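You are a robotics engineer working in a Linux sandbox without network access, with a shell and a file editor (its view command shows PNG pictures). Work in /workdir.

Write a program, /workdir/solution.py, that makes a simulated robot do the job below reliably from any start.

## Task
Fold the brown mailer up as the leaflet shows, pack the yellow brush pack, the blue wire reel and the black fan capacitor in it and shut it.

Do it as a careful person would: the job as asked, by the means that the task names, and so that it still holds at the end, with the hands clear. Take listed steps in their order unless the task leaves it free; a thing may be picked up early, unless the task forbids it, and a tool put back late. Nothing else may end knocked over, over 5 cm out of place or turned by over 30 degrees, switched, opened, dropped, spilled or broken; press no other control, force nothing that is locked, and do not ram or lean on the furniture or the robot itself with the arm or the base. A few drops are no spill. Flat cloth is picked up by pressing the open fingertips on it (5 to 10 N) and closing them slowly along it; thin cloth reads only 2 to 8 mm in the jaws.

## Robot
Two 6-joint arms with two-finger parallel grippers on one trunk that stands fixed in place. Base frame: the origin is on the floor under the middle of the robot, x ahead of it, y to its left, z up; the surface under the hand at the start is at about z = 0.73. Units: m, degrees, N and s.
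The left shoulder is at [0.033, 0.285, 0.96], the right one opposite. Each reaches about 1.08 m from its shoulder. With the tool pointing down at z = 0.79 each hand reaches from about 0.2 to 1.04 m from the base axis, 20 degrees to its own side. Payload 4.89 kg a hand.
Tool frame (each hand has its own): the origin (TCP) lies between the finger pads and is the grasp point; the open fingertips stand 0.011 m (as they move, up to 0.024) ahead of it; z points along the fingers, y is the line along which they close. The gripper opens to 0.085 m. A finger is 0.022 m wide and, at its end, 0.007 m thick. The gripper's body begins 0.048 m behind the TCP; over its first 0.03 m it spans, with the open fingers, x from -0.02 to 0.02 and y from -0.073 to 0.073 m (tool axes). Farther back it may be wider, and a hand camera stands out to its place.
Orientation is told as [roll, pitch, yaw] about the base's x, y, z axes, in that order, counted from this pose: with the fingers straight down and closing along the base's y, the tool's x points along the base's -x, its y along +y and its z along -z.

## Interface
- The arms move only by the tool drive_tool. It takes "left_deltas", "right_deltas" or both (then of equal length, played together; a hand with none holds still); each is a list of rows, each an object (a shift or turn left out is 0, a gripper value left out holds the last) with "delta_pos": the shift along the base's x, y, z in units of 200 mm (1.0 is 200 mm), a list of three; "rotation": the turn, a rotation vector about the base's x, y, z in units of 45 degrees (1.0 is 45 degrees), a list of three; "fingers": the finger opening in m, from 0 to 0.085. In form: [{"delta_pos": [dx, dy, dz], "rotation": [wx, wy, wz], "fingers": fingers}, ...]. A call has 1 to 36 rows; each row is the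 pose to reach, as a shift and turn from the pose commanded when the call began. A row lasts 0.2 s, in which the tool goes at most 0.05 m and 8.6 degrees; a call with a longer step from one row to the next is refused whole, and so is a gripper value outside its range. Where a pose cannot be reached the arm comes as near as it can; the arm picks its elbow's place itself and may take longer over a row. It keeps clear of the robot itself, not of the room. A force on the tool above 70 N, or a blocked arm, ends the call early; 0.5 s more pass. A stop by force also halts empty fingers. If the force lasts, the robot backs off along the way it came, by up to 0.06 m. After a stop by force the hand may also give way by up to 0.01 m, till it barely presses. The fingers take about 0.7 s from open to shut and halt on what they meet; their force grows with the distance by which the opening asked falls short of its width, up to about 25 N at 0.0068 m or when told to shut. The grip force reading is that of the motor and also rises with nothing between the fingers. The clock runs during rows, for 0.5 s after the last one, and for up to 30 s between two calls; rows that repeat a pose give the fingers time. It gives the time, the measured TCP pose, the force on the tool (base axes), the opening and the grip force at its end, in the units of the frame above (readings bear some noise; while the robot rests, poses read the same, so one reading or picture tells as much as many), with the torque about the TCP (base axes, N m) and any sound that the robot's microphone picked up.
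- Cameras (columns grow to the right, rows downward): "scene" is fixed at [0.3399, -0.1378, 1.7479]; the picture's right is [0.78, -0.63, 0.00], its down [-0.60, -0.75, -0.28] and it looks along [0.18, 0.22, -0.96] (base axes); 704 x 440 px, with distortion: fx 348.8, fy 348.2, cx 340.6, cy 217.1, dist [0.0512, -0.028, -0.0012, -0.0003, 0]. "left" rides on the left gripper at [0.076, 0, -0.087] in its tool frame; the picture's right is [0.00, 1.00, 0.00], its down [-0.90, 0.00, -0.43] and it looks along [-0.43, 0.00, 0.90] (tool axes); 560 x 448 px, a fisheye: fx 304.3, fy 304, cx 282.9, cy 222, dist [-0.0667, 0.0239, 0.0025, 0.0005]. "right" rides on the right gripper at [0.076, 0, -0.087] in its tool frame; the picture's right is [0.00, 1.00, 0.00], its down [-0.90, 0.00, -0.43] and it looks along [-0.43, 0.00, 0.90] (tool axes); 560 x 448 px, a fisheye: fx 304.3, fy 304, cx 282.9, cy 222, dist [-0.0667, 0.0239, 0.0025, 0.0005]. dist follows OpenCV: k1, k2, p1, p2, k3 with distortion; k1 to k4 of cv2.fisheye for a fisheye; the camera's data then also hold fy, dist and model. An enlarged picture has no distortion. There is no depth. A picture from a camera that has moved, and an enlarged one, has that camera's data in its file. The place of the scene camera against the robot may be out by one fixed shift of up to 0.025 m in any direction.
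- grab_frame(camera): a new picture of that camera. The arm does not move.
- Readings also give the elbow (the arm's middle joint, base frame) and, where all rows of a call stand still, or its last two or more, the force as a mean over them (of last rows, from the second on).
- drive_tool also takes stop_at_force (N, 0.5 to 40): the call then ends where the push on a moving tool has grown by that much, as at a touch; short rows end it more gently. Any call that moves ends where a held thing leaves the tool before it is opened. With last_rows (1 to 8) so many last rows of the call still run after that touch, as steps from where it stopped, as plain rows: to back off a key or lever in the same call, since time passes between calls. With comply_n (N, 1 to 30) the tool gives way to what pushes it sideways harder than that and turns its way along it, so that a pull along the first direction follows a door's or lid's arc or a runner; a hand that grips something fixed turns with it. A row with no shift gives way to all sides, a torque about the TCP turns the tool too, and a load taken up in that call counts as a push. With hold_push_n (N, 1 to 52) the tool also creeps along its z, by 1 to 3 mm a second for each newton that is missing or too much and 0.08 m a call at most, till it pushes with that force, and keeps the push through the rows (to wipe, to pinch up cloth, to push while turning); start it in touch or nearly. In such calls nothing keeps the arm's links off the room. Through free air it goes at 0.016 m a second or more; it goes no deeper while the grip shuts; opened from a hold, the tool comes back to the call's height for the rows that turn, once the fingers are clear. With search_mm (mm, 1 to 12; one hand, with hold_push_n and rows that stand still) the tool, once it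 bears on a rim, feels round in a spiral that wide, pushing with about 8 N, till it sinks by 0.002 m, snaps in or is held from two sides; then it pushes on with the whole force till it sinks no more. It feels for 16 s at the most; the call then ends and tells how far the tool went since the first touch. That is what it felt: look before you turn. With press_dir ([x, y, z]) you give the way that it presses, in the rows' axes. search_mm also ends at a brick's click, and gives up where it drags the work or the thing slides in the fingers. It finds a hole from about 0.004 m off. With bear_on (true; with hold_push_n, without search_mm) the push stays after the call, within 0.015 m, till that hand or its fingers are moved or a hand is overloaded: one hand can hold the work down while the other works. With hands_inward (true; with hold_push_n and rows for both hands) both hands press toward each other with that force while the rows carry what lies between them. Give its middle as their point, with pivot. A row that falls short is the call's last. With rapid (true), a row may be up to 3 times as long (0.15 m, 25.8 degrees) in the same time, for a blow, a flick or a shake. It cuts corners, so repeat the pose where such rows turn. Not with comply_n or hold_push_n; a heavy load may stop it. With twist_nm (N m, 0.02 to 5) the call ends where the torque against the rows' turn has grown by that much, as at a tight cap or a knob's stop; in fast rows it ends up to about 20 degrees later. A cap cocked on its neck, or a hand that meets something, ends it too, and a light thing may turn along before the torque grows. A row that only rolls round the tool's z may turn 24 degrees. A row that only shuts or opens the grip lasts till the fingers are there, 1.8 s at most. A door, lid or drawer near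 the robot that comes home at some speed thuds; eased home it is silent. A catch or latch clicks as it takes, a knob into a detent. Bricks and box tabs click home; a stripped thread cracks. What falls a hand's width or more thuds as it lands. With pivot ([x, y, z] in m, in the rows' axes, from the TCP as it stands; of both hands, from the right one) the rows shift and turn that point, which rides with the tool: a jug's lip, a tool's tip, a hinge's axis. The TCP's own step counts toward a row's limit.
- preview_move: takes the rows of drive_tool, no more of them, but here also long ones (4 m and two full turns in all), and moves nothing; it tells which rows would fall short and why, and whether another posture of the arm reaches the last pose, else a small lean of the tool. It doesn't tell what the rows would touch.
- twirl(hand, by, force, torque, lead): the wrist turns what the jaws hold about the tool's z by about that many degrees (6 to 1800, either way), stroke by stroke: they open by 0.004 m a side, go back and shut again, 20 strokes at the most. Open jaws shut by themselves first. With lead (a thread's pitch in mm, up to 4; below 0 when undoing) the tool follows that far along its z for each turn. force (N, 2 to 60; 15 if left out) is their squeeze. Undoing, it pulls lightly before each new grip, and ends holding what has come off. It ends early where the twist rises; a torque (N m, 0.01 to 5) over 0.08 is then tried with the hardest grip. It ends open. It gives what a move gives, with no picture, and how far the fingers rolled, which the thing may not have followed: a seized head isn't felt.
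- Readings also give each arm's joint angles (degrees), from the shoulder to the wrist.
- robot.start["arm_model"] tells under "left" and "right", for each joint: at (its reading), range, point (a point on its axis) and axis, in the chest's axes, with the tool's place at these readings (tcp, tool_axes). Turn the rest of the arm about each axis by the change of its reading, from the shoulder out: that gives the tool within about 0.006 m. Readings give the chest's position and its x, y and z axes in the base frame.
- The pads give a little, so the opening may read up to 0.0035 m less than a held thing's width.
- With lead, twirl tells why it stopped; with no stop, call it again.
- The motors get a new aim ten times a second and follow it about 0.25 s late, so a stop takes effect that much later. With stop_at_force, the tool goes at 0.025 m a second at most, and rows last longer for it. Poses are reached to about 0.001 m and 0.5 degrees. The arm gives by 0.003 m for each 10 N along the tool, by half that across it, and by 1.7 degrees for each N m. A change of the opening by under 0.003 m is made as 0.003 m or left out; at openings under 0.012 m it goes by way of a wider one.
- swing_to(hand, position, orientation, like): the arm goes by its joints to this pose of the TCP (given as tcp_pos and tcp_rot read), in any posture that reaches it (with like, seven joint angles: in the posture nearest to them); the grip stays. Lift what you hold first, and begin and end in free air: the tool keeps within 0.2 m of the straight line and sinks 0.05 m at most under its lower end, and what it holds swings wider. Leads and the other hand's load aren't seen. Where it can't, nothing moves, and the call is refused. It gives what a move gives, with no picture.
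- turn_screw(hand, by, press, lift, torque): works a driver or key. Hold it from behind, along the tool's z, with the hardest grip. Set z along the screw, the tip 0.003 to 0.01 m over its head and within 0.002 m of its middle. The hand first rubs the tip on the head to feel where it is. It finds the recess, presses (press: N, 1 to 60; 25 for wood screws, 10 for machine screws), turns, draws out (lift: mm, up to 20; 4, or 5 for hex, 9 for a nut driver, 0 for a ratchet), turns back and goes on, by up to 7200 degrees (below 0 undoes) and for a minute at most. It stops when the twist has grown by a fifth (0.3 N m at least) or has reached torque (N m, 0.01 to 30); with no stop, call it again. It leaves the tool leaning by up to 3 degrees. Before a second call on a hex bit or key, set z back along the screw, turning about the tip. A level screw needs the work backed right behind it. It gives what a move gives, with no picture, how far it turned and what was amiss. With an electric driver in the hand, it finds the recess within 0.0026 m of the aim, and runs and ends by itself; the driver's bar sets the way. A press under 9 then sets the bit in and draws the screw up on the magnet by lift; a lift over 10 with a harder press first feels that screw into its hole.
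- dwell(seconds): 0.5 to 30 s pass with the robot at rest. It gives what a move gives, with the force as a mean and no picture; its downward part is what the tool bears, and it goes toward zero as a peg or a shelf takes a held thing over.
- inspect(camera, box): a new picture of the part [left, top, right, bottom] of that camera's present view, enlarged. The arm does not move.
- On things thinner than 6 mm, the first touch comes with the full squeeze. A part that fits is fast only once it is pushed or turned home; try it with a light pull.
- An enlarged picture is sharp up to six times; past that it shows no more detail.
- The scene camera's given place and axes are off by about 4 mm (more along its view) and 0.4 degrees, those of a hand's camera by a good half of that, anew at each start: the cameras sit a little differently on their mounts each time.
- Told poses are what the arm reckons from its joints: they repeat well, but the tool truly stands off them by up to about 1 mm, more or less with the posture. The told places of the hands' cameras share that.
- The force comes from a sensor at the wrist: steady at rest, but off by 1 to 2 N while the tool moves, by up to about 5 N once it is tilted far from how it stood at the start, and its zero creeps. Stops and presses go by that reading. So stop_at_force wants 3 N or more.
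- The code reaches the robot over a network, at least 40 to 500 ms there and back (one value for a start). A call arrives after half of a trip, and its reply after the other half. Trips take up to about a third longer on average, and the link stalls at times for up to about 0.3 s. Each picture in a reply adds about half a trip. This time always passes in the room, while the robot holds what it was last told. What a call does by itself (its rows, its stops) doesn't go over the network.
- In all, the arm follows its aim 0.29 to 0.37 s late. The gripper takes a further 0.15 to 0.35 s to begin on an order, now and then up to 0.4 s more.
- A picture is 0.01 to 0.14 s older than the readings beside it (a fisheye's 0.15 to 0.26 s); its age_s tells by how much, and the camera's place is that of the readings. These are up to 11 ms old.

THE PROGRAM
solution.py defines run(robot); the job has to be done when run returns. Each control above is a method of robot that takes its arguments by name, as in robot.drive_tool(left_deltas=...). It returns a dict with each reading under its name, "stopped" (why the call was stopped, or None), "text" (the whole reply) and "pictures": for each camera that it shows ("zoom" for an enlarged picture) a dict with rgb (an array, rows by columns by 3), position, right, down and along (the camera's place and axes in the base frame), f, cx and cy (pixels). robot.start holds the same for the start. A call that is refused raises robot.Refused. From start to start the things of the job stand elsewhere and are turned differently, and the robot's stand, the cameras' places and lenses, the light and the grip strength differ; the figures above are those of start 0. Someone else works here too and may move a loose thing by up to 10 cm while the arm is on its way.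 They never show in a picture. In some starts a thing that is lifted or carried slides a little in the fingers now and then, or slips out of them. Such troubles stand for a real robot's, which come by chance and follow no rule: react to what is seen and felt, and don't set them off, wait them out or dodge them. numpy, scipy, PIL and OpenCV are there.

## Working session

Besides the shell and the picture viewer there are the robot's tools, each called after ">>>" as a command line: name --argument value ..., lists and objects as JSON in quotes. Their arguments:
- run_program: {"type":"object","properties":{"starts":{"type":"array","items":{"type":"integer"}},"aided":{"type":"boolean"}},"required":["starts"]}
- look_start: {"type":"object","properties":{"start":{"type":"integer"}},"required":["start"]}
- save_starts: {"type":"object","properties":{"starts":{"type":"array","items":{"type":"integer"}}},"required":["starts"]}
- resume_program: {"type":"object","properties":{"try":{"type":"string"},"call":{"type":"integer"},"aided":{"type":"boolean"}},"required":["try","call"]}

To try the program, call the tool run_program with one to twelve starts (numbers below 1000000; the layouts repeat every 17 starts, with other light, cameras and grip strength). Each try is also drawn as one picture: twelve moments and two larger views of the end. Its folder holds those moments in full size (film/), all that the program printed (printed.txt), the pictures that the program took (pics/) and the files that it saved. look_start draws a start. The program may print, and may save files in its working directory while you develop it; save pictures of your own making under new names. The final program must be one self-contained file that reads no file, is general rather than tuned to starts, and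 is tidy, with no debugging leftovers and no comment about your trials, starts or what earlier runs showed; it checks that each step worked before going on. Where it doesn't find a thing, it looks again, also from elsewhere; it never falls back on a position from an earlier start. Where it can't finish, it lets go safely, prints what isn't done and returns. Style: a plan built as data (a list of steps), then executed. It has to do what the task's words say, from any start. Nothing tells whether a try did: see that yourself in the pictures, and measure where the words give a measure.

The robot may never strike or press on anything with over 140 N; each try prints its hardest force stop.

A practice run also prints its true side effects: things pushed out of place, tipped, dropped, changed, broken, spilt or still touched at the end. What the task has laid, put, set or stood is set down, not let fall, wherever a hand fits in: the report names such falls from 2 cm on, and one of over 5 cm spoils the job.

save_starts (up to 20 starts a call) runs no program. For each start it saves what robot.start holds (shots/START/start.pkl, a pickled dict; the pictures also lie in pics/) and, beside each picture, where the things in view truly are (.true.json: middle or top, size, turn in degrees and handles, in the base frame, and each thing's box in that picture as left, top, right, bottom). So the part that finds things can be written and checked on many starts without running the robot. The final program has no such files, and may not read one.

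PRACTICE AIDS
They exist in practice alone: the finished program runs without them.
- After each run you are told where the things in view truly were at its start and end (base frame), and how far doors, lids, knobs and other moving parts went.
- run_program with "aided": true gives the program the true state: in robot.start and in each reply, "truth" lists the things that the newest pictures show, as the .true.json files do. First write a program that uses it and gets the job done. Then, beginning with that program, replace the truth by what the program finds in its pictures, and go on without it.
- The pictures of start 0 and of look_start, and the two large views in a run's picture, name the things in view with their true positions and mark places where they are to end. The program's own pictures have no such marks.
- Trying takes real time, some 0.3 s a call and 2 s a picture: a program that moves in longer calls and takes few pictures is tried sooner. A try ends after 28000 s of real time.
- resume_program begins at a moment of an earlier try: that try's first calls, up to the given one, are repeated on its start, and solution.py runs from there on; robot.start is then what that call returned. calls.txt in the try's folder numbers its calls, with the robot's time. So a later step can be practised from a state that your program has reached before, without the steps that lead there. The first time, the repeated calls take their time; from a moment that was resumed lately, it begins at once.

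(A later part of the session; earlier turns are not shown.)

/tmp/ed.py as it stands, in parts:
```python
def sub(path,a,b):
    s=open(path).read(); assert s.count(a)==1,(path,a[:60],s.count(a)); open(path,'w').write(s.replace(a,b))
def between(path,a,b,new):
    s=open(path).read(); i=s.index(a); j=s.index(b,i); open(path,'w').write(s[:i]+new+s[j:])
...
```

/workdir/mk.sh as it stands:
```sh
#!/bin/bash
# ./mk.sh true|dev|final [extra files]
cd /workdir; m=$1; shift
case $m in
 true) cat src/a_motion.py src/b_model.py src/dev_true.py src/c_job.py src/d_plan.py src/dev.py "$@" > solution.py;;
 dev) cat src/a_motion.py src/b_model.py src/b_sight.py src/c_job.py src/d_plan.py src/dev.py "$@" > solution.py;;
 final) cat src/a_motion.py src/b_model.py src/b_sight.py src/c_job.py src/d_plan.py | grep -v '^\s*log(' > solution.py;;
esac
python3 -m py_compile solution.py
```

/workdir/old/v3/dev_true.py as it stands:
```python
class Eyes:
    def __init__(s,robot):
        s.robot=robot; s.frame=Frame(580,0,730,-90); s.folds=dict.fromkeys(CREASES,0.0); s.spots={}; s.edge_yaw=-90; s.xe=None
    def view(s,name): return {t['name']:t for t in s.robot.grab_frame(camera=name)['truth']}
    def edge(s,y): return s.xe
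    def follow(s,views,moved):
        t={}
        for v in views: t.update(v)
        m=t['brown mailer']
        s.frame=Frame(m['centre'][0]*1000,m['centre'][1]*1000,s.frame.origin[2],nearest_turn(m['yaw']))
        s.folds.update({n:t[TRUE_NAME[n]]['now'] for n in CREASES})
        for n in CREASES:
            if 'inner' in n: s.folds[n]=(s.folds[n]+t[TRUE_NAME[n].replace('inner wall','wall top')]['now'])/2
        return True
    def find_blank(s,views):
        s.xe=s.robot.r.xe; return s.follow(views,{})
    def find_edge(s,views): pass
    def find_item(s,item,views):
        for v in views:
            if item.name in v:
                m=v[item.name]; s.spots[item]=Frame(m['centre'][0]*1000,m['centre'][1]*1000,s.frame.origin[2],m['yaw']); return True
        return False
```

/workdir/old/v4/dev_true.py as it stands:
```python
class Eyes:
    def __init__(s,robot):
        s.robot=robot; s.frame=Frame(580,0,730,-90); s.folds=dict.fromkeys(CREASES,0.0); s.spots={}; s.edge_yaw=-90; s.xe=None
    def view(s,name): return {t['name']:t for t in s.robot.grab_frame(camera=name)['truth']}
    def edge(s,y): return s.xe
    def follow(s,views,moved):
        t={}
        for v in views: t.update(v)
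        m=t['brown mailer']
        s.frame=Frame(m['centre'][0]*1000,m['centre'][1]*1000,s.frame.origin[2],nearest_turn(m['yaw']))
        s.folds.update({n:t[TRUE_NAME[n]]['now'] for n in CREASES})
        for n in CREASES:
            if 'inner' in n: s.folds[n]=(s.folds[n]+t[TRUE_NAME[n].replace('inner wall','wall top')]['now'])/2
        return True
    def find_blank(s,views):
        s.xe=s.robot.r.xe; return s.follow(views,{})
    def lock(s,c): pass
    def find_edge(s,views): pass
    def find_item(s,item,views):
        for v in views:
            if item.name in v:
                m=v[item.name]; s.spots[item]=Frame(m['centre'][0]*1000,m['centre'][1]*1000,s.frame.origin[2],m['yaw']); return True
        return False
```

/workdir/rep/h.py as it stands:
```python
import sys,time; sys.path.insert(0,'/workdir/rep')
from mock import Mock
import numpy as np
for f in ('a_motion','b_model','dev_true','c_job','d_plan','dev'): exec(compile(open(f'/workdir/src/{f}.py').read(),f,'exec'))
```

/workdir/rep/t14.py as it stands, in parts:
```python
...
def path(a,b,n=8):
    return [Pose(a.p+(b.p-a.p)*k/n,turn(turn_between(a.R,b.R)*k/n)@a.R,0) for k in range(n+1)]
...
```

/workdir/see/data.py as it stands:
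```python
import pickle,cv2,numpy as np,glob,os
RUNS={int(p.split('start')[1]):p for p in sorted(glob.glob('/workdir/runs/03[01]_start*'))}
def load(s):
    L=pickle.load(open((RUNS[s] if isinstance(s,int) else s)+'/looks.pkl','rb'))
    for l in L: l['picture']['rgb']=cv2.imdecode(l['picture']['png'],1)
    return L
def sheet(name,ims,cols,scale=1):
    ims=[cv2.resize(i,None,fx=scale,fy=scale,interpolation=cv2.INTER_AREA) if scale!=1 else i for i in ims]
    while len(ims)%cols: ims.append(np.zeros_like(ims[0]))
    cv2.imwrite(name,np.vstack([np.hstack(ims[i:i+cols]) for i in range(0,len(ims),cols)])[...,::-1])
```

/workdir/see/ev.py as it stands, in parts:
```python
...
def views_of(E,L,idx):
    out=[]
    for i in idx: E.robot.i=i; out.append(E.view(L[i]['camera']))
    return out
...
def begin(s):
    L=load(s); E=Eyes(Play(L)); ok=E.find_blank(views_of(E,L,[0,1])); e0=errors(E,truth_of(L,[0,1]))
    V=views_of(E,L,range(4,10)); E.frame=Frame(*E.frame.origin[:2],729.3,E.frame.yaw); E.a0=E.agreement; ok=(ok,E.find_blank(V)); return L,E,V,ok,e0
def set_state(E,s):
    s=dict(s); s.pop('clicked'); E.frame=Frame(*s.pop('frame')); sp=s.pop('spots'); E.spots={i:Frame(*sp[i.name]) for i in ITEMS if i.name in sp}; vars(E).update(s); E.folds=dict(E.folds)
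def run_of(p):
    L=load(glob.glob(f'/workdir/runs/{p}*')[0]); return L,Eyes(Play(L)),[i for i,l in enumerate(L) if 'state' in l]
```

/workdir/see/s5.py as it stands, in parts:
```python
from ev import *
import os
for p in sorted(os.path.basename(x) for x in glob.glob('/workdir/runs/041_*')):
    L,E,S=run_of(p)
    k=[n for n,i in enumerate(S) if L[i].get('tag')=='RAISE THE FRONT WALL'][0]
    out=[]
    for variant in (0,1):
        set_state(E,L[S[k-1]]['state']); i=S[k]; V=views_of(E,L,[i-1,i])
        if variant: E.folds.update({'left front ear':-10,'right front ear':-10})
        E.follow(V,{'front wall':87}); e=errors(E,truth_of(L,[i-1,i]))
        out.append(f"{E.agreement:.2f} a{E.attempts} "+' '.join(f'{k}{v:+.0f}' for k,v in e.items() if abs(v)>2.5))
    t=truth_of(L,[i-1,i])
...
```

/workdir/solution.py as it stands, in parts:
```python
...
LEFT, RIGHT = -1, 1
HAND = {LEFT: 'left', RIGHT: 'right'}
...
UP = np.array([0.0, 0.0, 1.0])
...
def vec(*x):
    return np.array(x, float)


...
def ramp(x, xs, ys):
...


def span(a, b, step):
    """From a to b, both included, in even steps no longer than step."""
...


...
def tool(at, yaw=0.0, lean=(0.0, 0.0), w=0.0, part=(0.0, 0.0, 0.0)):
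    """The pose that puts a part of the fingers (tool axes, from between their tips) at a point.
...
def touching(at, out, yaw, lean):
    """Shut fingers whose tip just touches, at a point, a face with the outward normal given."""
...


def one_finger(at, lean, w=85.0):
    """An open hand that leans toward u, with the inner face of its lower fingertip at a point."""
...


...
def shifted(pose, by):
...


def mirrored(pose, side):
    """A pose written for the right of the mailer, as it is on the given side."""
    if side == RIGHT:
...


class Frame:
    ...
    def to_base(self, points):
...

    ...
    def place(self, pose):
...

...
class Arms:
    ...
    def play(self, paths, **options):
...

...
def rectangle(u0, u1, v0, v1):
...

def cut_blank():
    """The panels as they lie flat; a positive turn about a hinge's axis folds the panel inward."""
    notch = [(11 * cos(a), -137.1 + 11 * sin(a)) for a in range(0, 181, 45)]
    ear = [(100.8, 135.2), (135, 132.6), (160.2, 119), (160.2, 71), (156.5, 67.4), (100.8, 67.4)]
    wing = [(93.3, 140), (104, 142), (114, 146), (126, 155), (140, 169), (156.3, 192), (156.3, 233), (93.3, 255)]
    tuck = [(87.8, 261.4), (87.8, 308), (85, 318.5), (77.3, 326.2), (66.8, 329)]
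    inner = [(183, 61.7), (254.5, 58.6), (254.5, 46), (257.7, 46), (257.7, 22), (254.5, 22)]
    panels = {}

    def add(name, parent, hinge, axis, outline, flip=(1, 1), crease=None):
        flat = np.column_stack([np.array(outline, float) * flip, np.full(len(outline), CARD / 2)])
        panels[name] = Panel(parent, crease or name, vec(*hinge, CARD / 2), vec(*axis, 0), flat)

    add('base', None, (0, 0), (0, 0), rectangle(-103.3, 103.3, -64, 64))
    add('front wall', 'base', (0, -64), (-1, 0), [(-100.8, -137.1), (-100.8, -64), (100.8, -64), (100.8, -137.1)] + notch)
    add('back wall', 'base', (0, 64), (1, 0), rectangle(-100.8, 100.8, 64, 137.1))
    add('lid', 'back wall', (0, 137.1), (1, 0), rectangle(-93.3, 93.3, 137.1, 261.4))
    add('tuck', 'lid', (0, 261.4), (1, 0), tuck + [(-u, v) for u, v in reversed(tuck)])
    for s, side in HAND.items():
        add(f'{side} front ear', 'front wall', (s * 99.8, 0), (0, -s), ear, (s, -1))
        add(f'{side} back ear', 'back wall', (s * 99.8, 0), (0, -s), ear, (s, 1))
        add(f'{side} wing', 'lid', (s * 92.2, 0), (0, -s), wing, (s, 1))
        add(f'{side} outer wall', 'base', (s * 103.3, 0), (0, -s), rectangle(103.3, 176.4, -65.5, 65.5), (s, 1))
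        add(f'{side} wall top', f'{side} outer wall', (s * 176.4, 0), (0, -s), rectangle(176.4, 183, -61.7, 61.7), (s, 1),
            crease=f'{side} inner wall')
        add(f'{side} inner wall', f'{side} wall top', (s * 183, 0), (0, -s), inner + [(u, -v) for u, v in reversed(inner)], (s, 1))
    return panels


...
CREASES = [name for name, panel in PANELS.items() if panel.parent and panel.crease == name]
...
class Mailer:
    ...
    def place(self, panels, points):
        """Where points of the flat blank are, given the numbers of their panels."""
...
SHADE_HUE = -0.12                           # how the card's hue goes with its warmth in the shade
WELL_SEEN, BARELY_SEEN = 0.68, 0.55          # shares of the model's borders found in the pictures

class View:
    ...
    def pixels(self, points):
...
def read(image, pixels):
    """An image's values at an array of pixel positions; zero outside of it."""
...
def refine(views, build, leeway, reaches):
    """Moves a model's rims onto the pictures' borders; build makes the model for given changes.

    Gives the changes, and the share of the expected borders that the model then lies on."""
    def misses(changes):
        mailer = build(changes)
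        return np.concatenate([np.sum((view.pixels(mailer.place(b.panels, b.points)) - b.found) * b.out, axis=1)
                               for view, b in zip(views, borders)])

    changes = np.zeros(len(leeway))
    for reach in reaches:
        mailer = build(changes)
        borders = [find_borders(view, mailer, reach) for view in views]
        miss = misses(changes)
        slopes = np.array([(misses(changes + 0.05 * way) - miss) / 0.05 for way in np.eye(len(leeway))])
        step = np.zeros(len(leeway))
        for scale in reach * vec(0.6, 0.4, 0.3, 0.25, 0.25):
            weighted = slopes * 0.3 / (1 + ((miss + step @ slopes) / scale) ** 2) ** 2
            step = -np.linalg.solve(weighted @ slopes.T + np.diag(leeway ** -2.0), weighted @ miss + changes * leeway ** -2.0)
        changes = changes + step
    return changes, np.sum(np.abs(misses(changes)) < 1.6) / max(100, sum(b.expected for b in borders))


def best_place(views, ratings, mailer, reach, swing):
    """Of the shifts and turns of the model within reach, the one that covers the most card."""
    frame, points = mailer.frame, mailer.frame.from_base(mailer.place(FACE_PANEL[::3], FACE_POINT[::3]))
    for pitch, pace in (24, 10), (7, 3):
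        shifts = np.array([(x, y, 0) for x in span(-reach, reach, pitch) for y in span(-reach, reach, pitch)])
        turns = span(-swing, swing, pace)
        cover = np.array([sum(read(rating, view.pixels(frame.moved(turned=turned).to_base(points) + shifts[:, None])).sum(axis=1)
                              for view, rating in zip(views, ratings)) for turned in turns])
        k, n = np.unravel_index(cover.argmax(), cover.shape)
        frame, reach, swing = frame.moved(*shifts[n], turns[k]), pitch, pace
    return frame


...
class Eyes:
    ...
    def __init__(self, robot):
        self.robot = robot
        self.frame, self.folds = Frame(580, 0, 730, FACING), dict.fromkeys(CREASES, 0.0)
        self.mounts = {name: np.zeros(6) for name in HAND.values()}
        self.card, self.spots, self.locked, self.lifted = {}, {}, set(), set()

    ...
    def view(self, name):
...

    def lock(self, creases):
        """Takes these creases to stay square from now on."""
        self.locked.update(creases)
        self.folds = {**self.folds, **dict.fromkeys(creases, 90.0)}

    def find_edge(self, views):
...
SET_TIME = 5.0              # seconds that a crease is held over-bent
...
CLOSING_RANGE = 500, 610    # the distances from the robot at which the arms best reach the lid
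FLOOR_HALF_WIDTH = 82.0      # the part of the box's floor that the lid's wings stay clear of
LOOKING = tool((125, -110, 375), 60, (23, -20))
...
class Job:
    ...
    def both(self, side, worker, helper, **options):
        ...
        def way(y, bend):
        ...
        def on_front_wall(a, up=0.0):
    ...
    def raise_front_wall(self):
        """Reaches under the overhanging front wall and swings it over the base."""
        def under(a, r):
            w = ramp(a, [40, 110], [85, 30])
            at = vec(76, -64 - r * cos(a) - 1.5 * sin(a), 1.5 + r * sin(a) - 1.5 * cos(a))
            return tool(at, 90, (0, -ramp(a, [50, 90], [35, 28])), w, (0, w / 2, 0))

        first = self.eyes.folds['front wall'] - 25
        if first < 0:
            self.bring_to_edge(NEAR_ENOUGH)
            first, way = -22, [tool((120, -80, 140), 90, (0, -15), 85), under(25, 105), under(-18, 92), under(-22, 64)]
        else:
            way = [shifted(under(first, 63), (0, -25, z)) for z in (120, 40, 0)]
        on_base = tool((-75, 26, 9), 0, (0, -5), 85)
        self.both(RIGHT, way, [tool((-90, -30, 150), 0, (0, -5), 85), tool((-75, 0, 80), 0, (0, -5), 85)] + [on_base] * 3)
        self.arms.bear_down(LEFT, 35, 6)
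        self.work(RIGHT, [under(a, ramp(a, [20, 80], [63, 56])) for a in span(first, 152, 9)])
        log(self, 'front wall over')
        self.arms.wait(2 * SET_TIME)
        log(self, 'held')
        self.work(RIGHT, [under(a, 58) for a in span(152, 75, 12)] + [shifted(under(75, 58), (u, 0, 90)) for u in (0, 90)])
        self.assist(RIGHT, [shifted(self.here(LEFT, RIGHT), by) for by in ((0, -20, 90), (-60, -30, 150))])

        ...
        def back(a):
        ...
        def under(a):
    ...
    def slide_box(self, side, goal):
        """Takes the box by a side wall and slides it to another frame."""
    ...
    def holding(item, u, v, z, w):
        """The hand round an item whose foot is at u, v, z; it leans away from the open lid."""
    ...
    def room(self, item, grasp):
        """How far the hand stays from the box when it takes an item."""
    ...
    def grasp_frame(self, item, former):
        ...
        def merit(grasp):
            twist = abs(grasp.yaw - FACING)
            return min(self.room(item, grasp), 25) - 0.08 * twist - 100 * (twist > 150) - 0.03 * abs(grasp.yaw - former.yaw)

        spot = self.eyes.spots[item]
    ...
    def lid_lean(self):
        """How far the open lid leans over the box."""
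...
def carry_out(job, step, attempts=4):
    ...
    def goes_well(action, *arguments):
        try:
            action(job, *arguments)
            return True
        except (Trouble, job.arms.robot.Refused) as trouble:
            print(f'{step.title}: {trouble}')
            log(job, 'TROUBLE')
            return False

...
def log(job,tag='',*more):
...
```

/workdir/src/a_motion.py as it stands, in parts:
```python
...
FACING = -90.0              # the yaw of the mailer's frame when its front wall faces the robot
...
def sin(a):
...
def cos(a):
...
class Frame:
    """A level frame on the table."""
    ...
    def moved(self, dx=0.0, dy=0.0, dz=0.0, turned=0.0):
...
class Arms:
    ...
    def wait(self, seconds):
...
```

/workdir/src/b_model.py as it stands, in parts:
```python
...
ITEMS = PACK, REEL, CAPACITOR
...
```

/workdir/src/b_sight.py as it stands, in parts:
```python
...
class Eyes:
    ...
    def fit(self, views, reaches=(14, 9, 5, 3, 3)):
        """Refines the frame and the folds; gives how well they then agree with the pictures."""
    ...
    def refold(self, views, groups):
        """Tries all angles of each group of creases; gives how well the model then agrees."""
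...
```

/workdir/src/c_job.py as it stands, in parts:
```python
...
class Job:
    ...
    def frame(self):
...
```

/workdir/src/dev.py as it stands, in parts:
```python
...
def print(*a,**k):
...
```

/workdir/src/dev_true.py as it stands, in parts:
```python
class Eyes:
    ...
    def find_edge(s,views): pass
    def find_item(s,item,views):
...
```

View /tmp/f133.png

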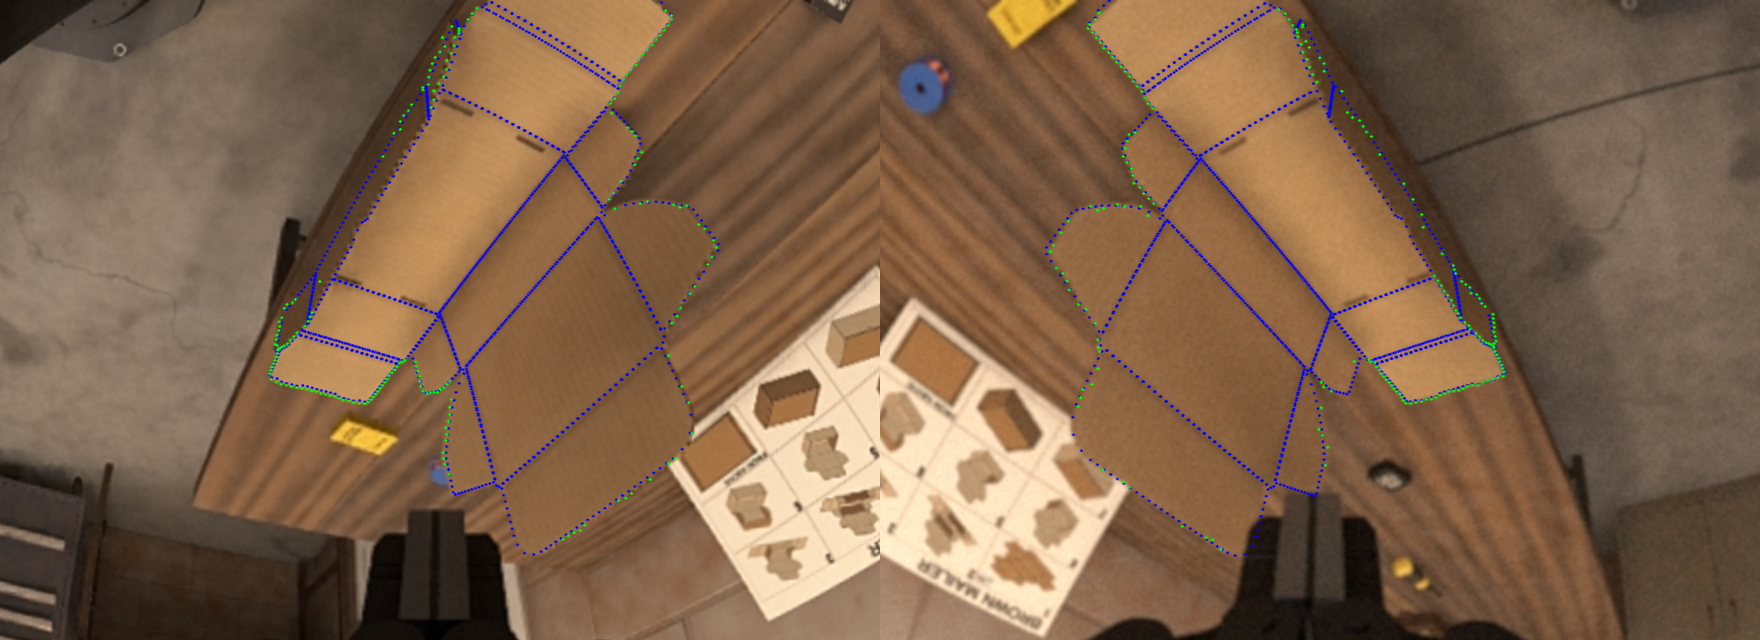

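```bash
cd /workdir/see && nproc && cat > s7.py <<'EOF'
from ev import *
import os,sys
from multiprocessing import Pool
def job(p):
    rng=np.random.default_rng(hash(p)%1000); out=[]
    try: L,E,S=run_of(p)
    except Exception as ex: return []
    T=[n for n,i in enumerate(S) if L[i].get('tag','').isupper() and n>2]
    for k in T[::2]:
        i=S[k]; set_state(E,L[i]['state']); V=views_of(E,L,[i-1,i]); f0=E.frame; fo=dict(E.folds)
        good=E.fit(V,(3,3))
        for _ in range(2):
            a=rng.uniform(0,360); d=rng.uniform(25,100)
            E.frame=f0.moved(d*cos(a),d*sin(a),0,rng.uniform(-15,15)); E.folds=dict(fo)
            s=E.refold(V,[])
            err=np.linalg.norm(E.frame.origin-f0.origin)+2*abs(E.frame.yaw-f0.yaw)
            out.append((p,L[i]['tag'],good,s,err))
    return out
if __name__=='__main__':
    P=sorted(os.path.basename(x) for x in glob.glob('/workdir/runs/04[01]_*'))
    R=sum(Pool(2).map(job,P),[])
    w=np.array([r[3] for r in R if r[4]>10]); g=np.array([r[2] for r in R])
    print(len(w),np.quantile(w,[.5,.9,.97,.99,1]).round(2).tolist(),'good',np.quantile(g,[0,.02,.1,.5]).round(2).tolist())
    for r in sorted((r for r in R if r[4]>10),key=lambda r:-r[3])[:8]: print(r[0],r[1],'%.2f %.2f %.0f'%r[2:])
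EOF
time python3 s7.py
```

```text
2
86 [0.14, 0.32, 0.48, 0.57, 0.62] good [0.55, 0.68, 0.74, 0.85]
041_start133 SHUT THE LID 0.83 0.62 12
041_start135 SHUT THE LID 0.90 0.56 26
041_start137 SHUT THE LID 0.84 0.48 56
041_start140 ROLL DOWN THE LEFT INNER WALL 0.78 0.47 22
041_start139 SHUT THE LID 0.89 0.42 74
041_start136 RAISE THE RIGHT OUTER WALL 0.89 0.34 17
041_start132 RAISE THE FRONT WALL 0.94 0.33 58
041_start137 PACK THE YELLOW BRUSH PACK 0.78 0.33 53
real	0m16.946s
user	0m31.754s
sys	0m1.007s
```

```bash
cd /workdir && for f in runs/03[5-9]_*/log.txt runs/04*/log.txt; do grep -A1 -E 'FIND THE BLANK|SURVEY THE' $f | grep '~ ' | awk '{printf "%s ",$2}'; done; echo; cat /tmp/ed.py; ls see
```

```text
0.99 0.97 0.98 0.98 0.97 0.98 0.88 0.90 0.98 0.99 0.98 0.97 0.90 0.91 0.95 0.94 0.96 0.96 0.98 0.98 0.98 0.97 0.99 0.97 0.95 0.95 0.96 0.95 0.99 0.99 0.97 0.97 0.97 0.97 0.98 0.97 0.97 0.97 0.99 0.99 0.88 0.86 0.98 0.98 0.98 0.98 0.99 0.97 0.97 0.96 0.88 0.88 0.98 0.98 0.97 0.96 0.97 0.96 0.94 0.96 0.96 0.95 0.97 0.99 0.98 0.98 0.96 0.97 0.95 0.95 0.96 0.95 0.99 0.98 0.98 0.99 0.98 0.96 
def sub(path,a,b):
    s=open(path).read(); assert s.count(a)==1,(path,a[:60],s.count(a)); open(path,'w').write(s.replace(a,b))
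def between(path,a,b,new):
    s=open(path).read(); i=s.index(a); j=s.index(b,i); open(path,'w').write(s[:i]+new+s[j:])
A,M,S,J,P=('/workdir/src/'+n+'.py' for n in ('a_motion','b_model','b_sight','c_job','d_plan'))
data.py
e1.py
e10.py
e11.py
e12.py
e13.py
e2.py
e3.py
e4.py
e5.py
e6.py
e7.py
e8.py
e9.py
ev.py
s1.py
s5.py
s6.py
s7.py
up.py
```

```bash
cd /workdir && mkdir -p old/v5 && cp src/*.py old/v5/ && cat > /tmp/e1.py <<'EOF'
import sys; sys.path.insert(0,'/tmp')
from ed import *
sub(S,"WELL_SEEN, BARELY_SEEN = 0.68, 0.55          # shares of the model's borders found in the pictures",
"""WELL_SEEN, BARELY_SEEN = 0.68, 0.5          # shares of the model's borders found in the pictures
AHEAD = 580, 0, 730                         # the middle of the hands' reach on the table: the search begins here""")
sub(S,"Frame(580, 0, 730, FACING)","Frame(*AHEAD, FACING)")
sub(S,'''    def lock(self, creases):
        """Takes these creases to stay square from now on."""
        self.locked.update(creases)
        self.folds = {**self.folds, **dict.fromkeys(creases, 90.0)}
''','''    def expect(self, creases, angle):
        self.folds = {**self.folds, **dict.fromkeys(creases, angle)}

    def lock(self, creases):
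        """Takes these creases to stay square from now on."""
        self.locked.update(creases)
        self.expect(creases, 90.0)
''')
sub(J,"""        self.arms.wait(2 * SET_TIME)
        log(self, 'held')
""","""        self.arms.wait(2 * SET_TIME)
        self.eyes.expect(['left front ear', 'right front ear'], -11.0)      # the side flaps splay them
        log(self, 'held')
""")
sub(J,"FLOOR_HALF_WIDTH = 82.0      #","FLOOR_HALF_WIDTH = 82.0     #")
sub(P,"except (Trouble, job.arms.robot.Refused) as trouble:","except Exception as trouble:")
EOF
python3 /tmp/e1.py && sed -i '1i """Folds the brown mailer as its leaflet shows, packs the three things in it and shuts it."""' src/a_motion.py && ./mk.sh final && grep -n 'log\b' solution.py; python3 -m pyflakes solution.py 2>&1 | head; python3 - <<'EOF'
import ast,re,collections
s=open('/workdir/solution.py').read(); t=ast.parse(s)
names=[n.name for n in ast.walk(t) if isinstance(n,(ast.FunctionDef,ast.ClassDef))]+[x.id for n in ast.walk(t) if isinstance(n,ast.Assign) for tg in n.targets for x in ast.walk(tg) if isinstance(x,ast.Name)]+[x.attr for n in ast.walk(t) if isinstance(n,ast.Assign) for tg in n.targets for x in ast.walk(tg) if isinstance(x,ast.Attribute)]
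print([n for n in set(names) if len(re.findall(r'\b'+n+r'\b',s))<2])
L=s.split('\n'); print(len(L),collections.Counter(len(l)//10*10 for l in L if len(l)>=120))
EOF
```

```text
400:        red, green, blue = np.moveaxis(np.log(rgb + 8), -1, 0)
python3.13: No module named pyflakes
['run']
1412 Counter({120: 18, 130: 10})
```

```bash
cd /workdir && sed -i "s/      # the side flaps splay them/      # they come to rest splayed outward/" src/c_job.py && awk 'length>120 {print FILENAME":"FNR": "$0}' src/a_motion.py src/b_model.py src/b_sight.py src/c_job.py src/d_plan.py
```

```text
src/b_model.py:35:     add('front wall', 'base', (0, -64), (-1, 0), [(-100.8, -137.1), (-100.8, -64), (100.8, -64), (100.8, -137.1)] + notch)
src/b_model.py:44:         add(f'{side} wall top', f'{side} outer wall', (s * 176.4, 0), (0, -s), rectangle(176.4, 183, -61.7, 61.7), (s, 1),
src/b_model.py:46:         add(f'{side} inner wall', f'{side} wall top', (s * 183, 0), (0, -s), inner + [(u, -v) for u, v in reversed(inner)], (s, 1))
src/b_sight.py:21:         self.told = 1000 * vec(*picture['position']), np.array([picture[axis] for axis in ('right', 'down', 'along')], float)
src/b_sight.py:155:             step = -np.linalg.solve(weighted @ slopes.T + np.diag(leeway ** -2.0), weighted @ miss + changes * leeway ** -2.0)
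src/b_sight.py:166:         cover = np.array([sum(read(rating, view.pixels(frame.moved(turned=turned).to_base(points) + shifts[:, None])).sum(axis=1)
src/b_sight.py:182:     choices = [[angle for angle in np.arange(a % step - 8, 97 if 'wall' in crease else 112, step)] for a, crease in zip(now, creases)]
src/b_sight.py:249:         bent = {crease for crease in CREASES if abs(self.folds[crease]) > 5} | ({'lid'} if self.folds['back wall'] > 5 else set())
src/b_sight.py:327:         ys, xs, slopes = np.arange(-400, 401, 16.0), np.arange(self.frame.origin[0] - 400, self.frame.origin[0]), span(-0.1, 0.1, 0.005)
src/b_sight.py:333:             rise += cv2.filter2D(brown, -1, np.float32([[-1] * 5 + [0] + [1] * 5]) / 5) * cv2.erode(usable, np.ones((1, 13)))
src/c_job.py:90:         self.both(RIGHT, [shifted(tips, 60 * UP)] + [tips] * 3, [mirrored(p, LEFT) for p in [shifted(tips, 60 * UP)] + [tips] * 3])
src/c_job.py:141:             rows = np.array([[ramp(t, np.linspace(0, 1, len(way)), column) for column in way.T] for t in span(0, share, 12 / travel)])
src/c_job.py:176:         self.assist(RIGHT, [on_front_wall(a) for a in span(20, 0, 3)] + [on_front_wall(0, 25), shifted(on_base, 12 * UP)] + [on_base] * 3)
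src/c_job.py:202:         self.both(RIGHT, way, [tool((-90, -30, 150), 0, (0, -5), 85), tool((-75, 0, 80), 0, (0, -5), 85)] + [on_base] * 3)
src/c_job.py:209:         self.work(RIGHT, [under(a, 58) for a in span(152, 75, 12)] + [shifted(under(75, 58), (u, 0, 90)) for u in (0, 90)])
src/c_job.py:225:         self.both(side, [tool((250, -20, 140), 45, (15, 0)), shifted(back(-25), (70, -10, 40)), shifted(back(-25), (30, 0, 0)), back(-25)],
src/c_job.py:265:         self.work(side, [under(a) for a in span(90, 40, 8)] + [one_finger((250, -20, 90), 50), one_finger((260, -20, 160), 40)])
src/c_job.py:311:         self.work(side, [one_finger((105.5, 0, z), ramp(z, [10, 39], [0, 15]), ramp(z, [10, 39], [38, 29])) for z in span(39, 10, 6)])
src/c_job.py:411:         self.slide_box(LEFT, self.frame.moved(max(0.0, np.clip(x + 40, *CLOSING_RANGE) - x), turned=FACING - self.frame.yaw))
src/c_job.py:430:             return min(self.room(item, grasp), 25) - 0.08 * twist - 100 * (twist > 150) - 0.03 * abs(grasp.yaw - former.yaw)
src/c_job.py:469:         self.arms.play({side: [grasp.place(self.holding(item, 0, 0, z, wide)) for z in [100] * 3 + [item.height + 4] * 3]})
src/c_job.py:568:             lean = ramp(a, [0, 45, 90, 130, 160], [55, 55, 45, 30, 15]), ramp(a, [0, 45, 90, 130, 160], [12, 0, -15, -32, -38])
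src/c_job.py:569:             return touching(vec(92.2, 69 - 67 * sin(self.lid_lean()) + lid_gives, 142) + 51 * along + 1.5 * out, out, 0, lean)
src/c_job.py:584:             hinge = vec(0, ramp(a, [0, 60], [64 - 124 * sin(lean), 94]), ramp(a, [0, 30, 60], [74.5 + 124 * cos(lean), 198, 195.5]))
src/c_job.py:625:         self.work(side, [pressing(24, ramp(k, [0, 1], [entered.w, 85]), ramp(k, [0, 1], [lean, 12])) for k in span(0, 1, 0.125)])
```

```bash
cd /workdir && cat > /tmp/e2.py <<'EOF'
import sys; sys.path.insert(0,'/tmp')
from ed import *
sub(M,"    add('front wall', 'base', (0, -64), (-1, 0), [(-100.8, -137.1), (-100.8, -64), (100.8, -64), (100.8, -137.1)] + notch)\n",
"    add('front wall', 'base', (0, -64), (-1, 0), front)\n")
sub(M,"    ear = [(100.8, 135.2)","    front = [(-100.8, -137.1), (-100.8, -64), (100.8, -64), (100.8, -137.1)] + notch\n    ear = [(100.8, 135.2)")
between(M,"        add(f'{side} wall top'","    return panels","""        add(f'{side} wall top', f'{side} outer wall', (s * 176.4, 0), (0, -s), top, (s, 1), crease=f'{side} inner wall')
        add(f'{side} inner wall', f'{side} wall top', (s * 183, 0), (0, -s), inner, (s, 1))
""")
sub(M,"    panels = {}\n","    inner += [(u, -v) for u, v in reversed(inner)]\n    top = rectangle(176.4, 183, -61.7, 61.7)\n    panels = {}\n")
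sub(M,"    inner = [(183, 61.7)","    tuck += [(-u, v) for u, v in reversed(tuck)]\n    inner = [(183, 61.7)")
sub(M,"(1, 0), tuck + [(-u, v) for u, v in reversed(tuck)])","(1, 0), tuck)")
sub(S,"        self.told = 1000 * vec(*picture['position']), np.array([picture[axis] for axis in ('right', 'down', 'along')], float)\n",
"        self.told = 1000 * vec(*picture['position']), vec(picture['right'], picture['down'], picture['along'])\n")
sub(S,"step = -np.linalg.solve(weighted @ slopes.T + np.diag(leeway ** -2.0), weighted @ miss + changes * leeway ** -2.0)",
"step = -np.linalg.solve(weighted @ slopes.T + np.diag(stiffness), weighted @ miss + changes * stiffness)")
sub(S,"    changes = np.zeros(len(leeway))\n","    changes, stiffness = np.zeros(len(leeway)), leeway ** -2.0\n")
between(S,"        cover = np.array([sum(read(","        k, n = np.unravel_index(cover","""        tries = [frame.moved(turned=turned).to_base(points) + shifts[:, None] for turned in turns]
        cover = np.array([sum(read(rating, view.pixels(placed)).sum(axis=1) for view, rating in zip(views, ratings))
                          for placed in tries])
""")
sub(S,"choices = [[angle for angle in np.arange(a % step - 8, 97 if 'wall' in crease else 112, step)] for a, crease in zip(now, creases)]",
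"choices = [np.arange(a % step - 8, 97 if 'wall' in crease else 112, step) for a, crease in zip(now, creases)]")
sub(S,"""        bent = {crease for crease in CREASES if abs(self.folds[crease]) > 5} | ({'lid'} if self.folds['back wall'] > 5 else set())
""","""        bent = {crease for crease in CREASES if abs(self.folds[crease]) > 5}
        if self.folds['back wall'] > 5:
            bent.add('lid')
""")
sub(S,"""        ys, xs, slopes = np.arange(-400, 401, 16.0), np.arange(self.frame.origin[0] - 400, self.frame.origin[0]), span(-0.1, 0.1, 0.005)
""","""        xs, ys = self.frame.origin[0] + np.arange(-400, 0), np.arange(-400, 401, 16.0)
        slopes, step_up = span(-0.1, 0.1, 0.005), np.float32([[-1] * 5 + [0] + [1] * 5]) / 5
""")
sub(S,"cv2.filter2D(brown, -1, np.float32([[-1] * 5 + [0] + [1] * 5]) / 5)","cv2.filter2D(brown, -1, step_up)")
sub(J,"""        self.both(RIGHT, [shifted(tips, 60 * UP)] + [tips] * 3, [mirrored(p, LEFT) for p in [shifted(tips, 60 * UP)] + [tips] * 3])
""","""        self.arms.play({hand: self.placed([shifted(tips, 60 * UP)] + [tips] * 3, hand) for hand in HAND})
""")
sub(J,"""for column in way.T] for t in span(0, share, 12 / travel)])""","""for column in way.T]
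                             for t in span(0, share, 12 / travel)])""")
sub(J,"""for a in span(20, 0, 3)] + [on_front_wall(0, 25), shifted""","""for a in span(20, 0, 3)]
                    + [on_front_wall(0, 25), shifted""")
sub(J,"""        self.both(RIGHT, way, [tool((-90, -30, 150), 0, (0, -5), 85), tool((-75, 0, 80), 0, (0, -5), 85)] + [on_base] * 3)
""","""        self.both(RIGHT, way, [shifted(on_base, by) for by in ((-15, -56, 141), (0, -26, 71))] + [on_base] * 3)
""")
sub(J,"""for a in span(152, 75, 12)] + [shifted(under(75, 58)""","""for a in span(152, 75, 12)]
                  + [shifted(under(75, 58)""")
sub(J,"""        self.both(side, [tool((250, -20, 140), 45, (15, 0)), shifted(back(-25), (70, -10, 40)), shifted(back(-25), (30, 0, 0)), back(-25)],
                  [shifted""","""        approach = [shifted(back(-25), by) for by in ((70, -10, 40), (30, 0, 0), (0, 0, 0))]
        self.both(side, [tool((250, -20, 140), 45, (15, 0))] + approach,
                  [shifted""")
sub(J,"""for a in span(90, 40, 8)] + [one_finger((250""","""for a in span(90, 40, 8)]
                  + [one_finger((250""")
sub(J,"""ramp(z, [10, 39], [38, 29])) for z in span(39, 10, 6)])""","""ramp(z, [10, 39], [38, 29]))
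                         for z in span(39, 10, 6)])""")
sub(J,"""        self.slide_box(LEFT, self.frame.moved(max(0.0, np.clip(x + 40, *CLOSING_RANGE) - x), turned=FACING - self.frame.yaw))
""","""        back = max(0.0, np.clip(x + 40, *CLOSING_RANGE) - x)
        self.slide_box(LEFT, self.frame.moved(back, turned=FACING - self.frame.yaw))
""")
sub(J,"""            twist = abs(grasp.yaw - FACING)
            return min(self.room(item, grasp), 25) - 0.08 * twist - 100 * (twist > 150) - 0.03 * abs(grasp.yaw - former.yaw)
""","""            twist, change = abs(grasp.yaw - FACING), abs(grasp.yaw - former.yaw)
            return min(self.room(item, grasp), 25) - 0.08 * twist - 100 * (twist > 150) - 0.03 * change
""")
sub(J,"""        self.arms.play({side: [grasp.place(self.holding(item, 0, 0, z, wide)) for z in [100] * 3 + [item.height + 4] * 3]})
""","""        heights = [100] * 3 + [item.height + 4] * 3
        self.arms.play({side: [grasp.place(self.holding(item, 0, 0, z, wide)) for z in heights]})
""")
sub(J,"""            lean = ramp(a, [0, 45, 90, 130, 160], [55, 55, 45, 30, 15]), ramp(a, [0, 45, 90, 130, 160], [12, 0, -15, -32, -38])
            return touching(vec(92.2, 69 - 67 * sin(self.lid_lean()) + lid_gives, 142) + 51 * along + 1.5 * out, out, 0, lean)
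""","""            lean = [ramp(a, [0, 45, 90, 130, 160], tilts) for tilts in ([55, 55, 45, 30, 15], [12, 0, -15, -32, -38])]
            hinge = vec(92.2, 69 - 67 * sin(self.lid_lean()) + lid_gives, 142)
            return touching(hinge + 51 * along + 1.5 * out, out, 0, lean)
""")
sub(J,"""[64 - 124 * sin(lean), 94]), ramp(a,""","""[64 - 124 * sin(lean), 94]),
                        ramp(a,""")
sub(J,"""ramp(k, [0, 1], [lean, 12])) for k in span(0, 1, 0.125)])""","""ramp(k, [0, 1], [lean, 12]))
                         for k in span(0, 1, 0.125)])""")
EOF
python3 /tmp/e2.py && ./mk.sh final && awk 'length>120' solution.py; python3 - <<'EOF'
import numpy as np
def ns(d):
    g={}
    for f in ('a_motion','b_model'): exec(open(f'/workdir/{d}/{f}.py').read(),g)
    return g
a,b=ns('src'),ns('old/v5')
print(all(np.allclose(a[k],b[k]) for k in ('CHART','RIM_POINT','RIM_OUT','FACE_POINT')),a['CREASES']==b['CREASES'])
EOF
ls rep | head -50; sed -n 1,30p rep/full.py
```

```text
True True
full.py
h.py
ik.py
mock.py
t1.py
t10.py
t11.py
t12.py
t13.py
t14.py
t15.py
t16.py
t2.py
t3.py
t4.py
t5.py
t6.py
t7.py
t8.py
t9.py
from h import *
import pickle
r=Mock(c=(0.56,0.05),yaw=-70,mu=0.8,xe=0.449,items={'yellow brush pack':((.60,-.26),(.04,.07,.016),-130),'blue wire reel':((.72,-.26),(.052,.052,.017),0),'black fan capacitor':((.66,.37),(.038,.055,.017),106)})
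_r=r.report
r.report=lambda:'; '.join(x for x in ('; '+_r().replace(' | ','; | ')).split('; ') if re.search(r'palm|body|wrist|sidebox|camera|bracket|link|coupler|follower|gap|table',x))
try: run(r)
finally: pickle.dump((r.poses,r.marks),open('/tmp/poses.pkl','wb'))
```

```bash
cd /workdir/rep && (time python3 full.py > /tmp/full.out 2>&1) 2>&1 | grep real & cd /workdir/see && python3 s5.py | cut -c1-110 | head -4; python3 - <<'EOF'
import sys; sys.path.insert(0,'/workdir/see')
from ev import *
L,E,V,ok,e0=begin('/workdir/runs/041_start133') if False else begin(glob.glob('/workdir/runs/041_start133')[0])
E.find_edge(V); print(ok,E.agreement,E.edge_x,E.edge_slope,[E.find_item(i,V) for i in ITEMS])
L2=[l for l in L if 'state' in l][1]['state']; print(L2['edge_x'],L2['edge_slope'])
EOF
wait; grep -E 'Done|Not done|TROUBLE|Traceback|Error' /tmp/full.out; tail -3 /tmp/full.out
```

```text
041_start132 0.94 a0  | 0.94 a0     true [-13, -13, -1, -1]
041_start133 0.56 a2 lfe+7 lw-6 rfe+11 rw-5 | 0.62 a2 lw-6 rw-5    true [-11, -11, -1, -1]
041_start135 0.77 a0 lw-4 rfe+17 | 0.82 a0     true [-13, -13, -1, -1]
041_start136 0.90 a0  | 0.90 a0     true [-13, -13, -1, -1]
(True, True) 0.9806224310041104 499.3054116885801 0.0 [True, True, True]
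499.3092409266054 0.0
real	2m34.627s
105 #59 TROUBLE:  | 533 51 -88 L[0 1 35] R[0 -11 21] 
Done.
521 #269 SHUT THE LID:  | 577 51 -90  pack [61.  9. 11.] 6 t0; reel [-56. -16.  11.] 87 t0; capacitor [-3. 21. 11.] 180 t0
       | gap 76
Done.
```

```bash
cd /workdir && grep -B4 -A4 TROUBLE /tmp/full.out | cut -c1-260
```

```text
       | gap 100
95 #58 front wall over: F=143 B=74 lfe=-14 rfe=-14 | 533 51 -88 L[0 1 35] R[0 -12 22] 
       | gap 0
raise the front wall: 'Eyes' object has no attribute 'expect'
105 #59 TROUBLE:  | 533 51 -88 L[0 1 35] R[0 -11 21] 
       | gap 1000
111 #64 RAISE THE FRONT WALL: F=86 B=71 lfe=-1 rfe=-1 | 533 51 -88  
       | gap 64
121 #67 back ear over: B=82 rbe=156 | 532 51 -89 L[0 0 29] 
```

```bash
cd /workdir && cat >> src/dev_true.py <<'EOF'
Eyes.expect=lambda s,c,a:None
EOF
./mk.sh final && cp solution.py old/final1.py && md5sum solution.py
```

```text
b31259885a08e496ec3ceb257f0bb898  solution.py
```

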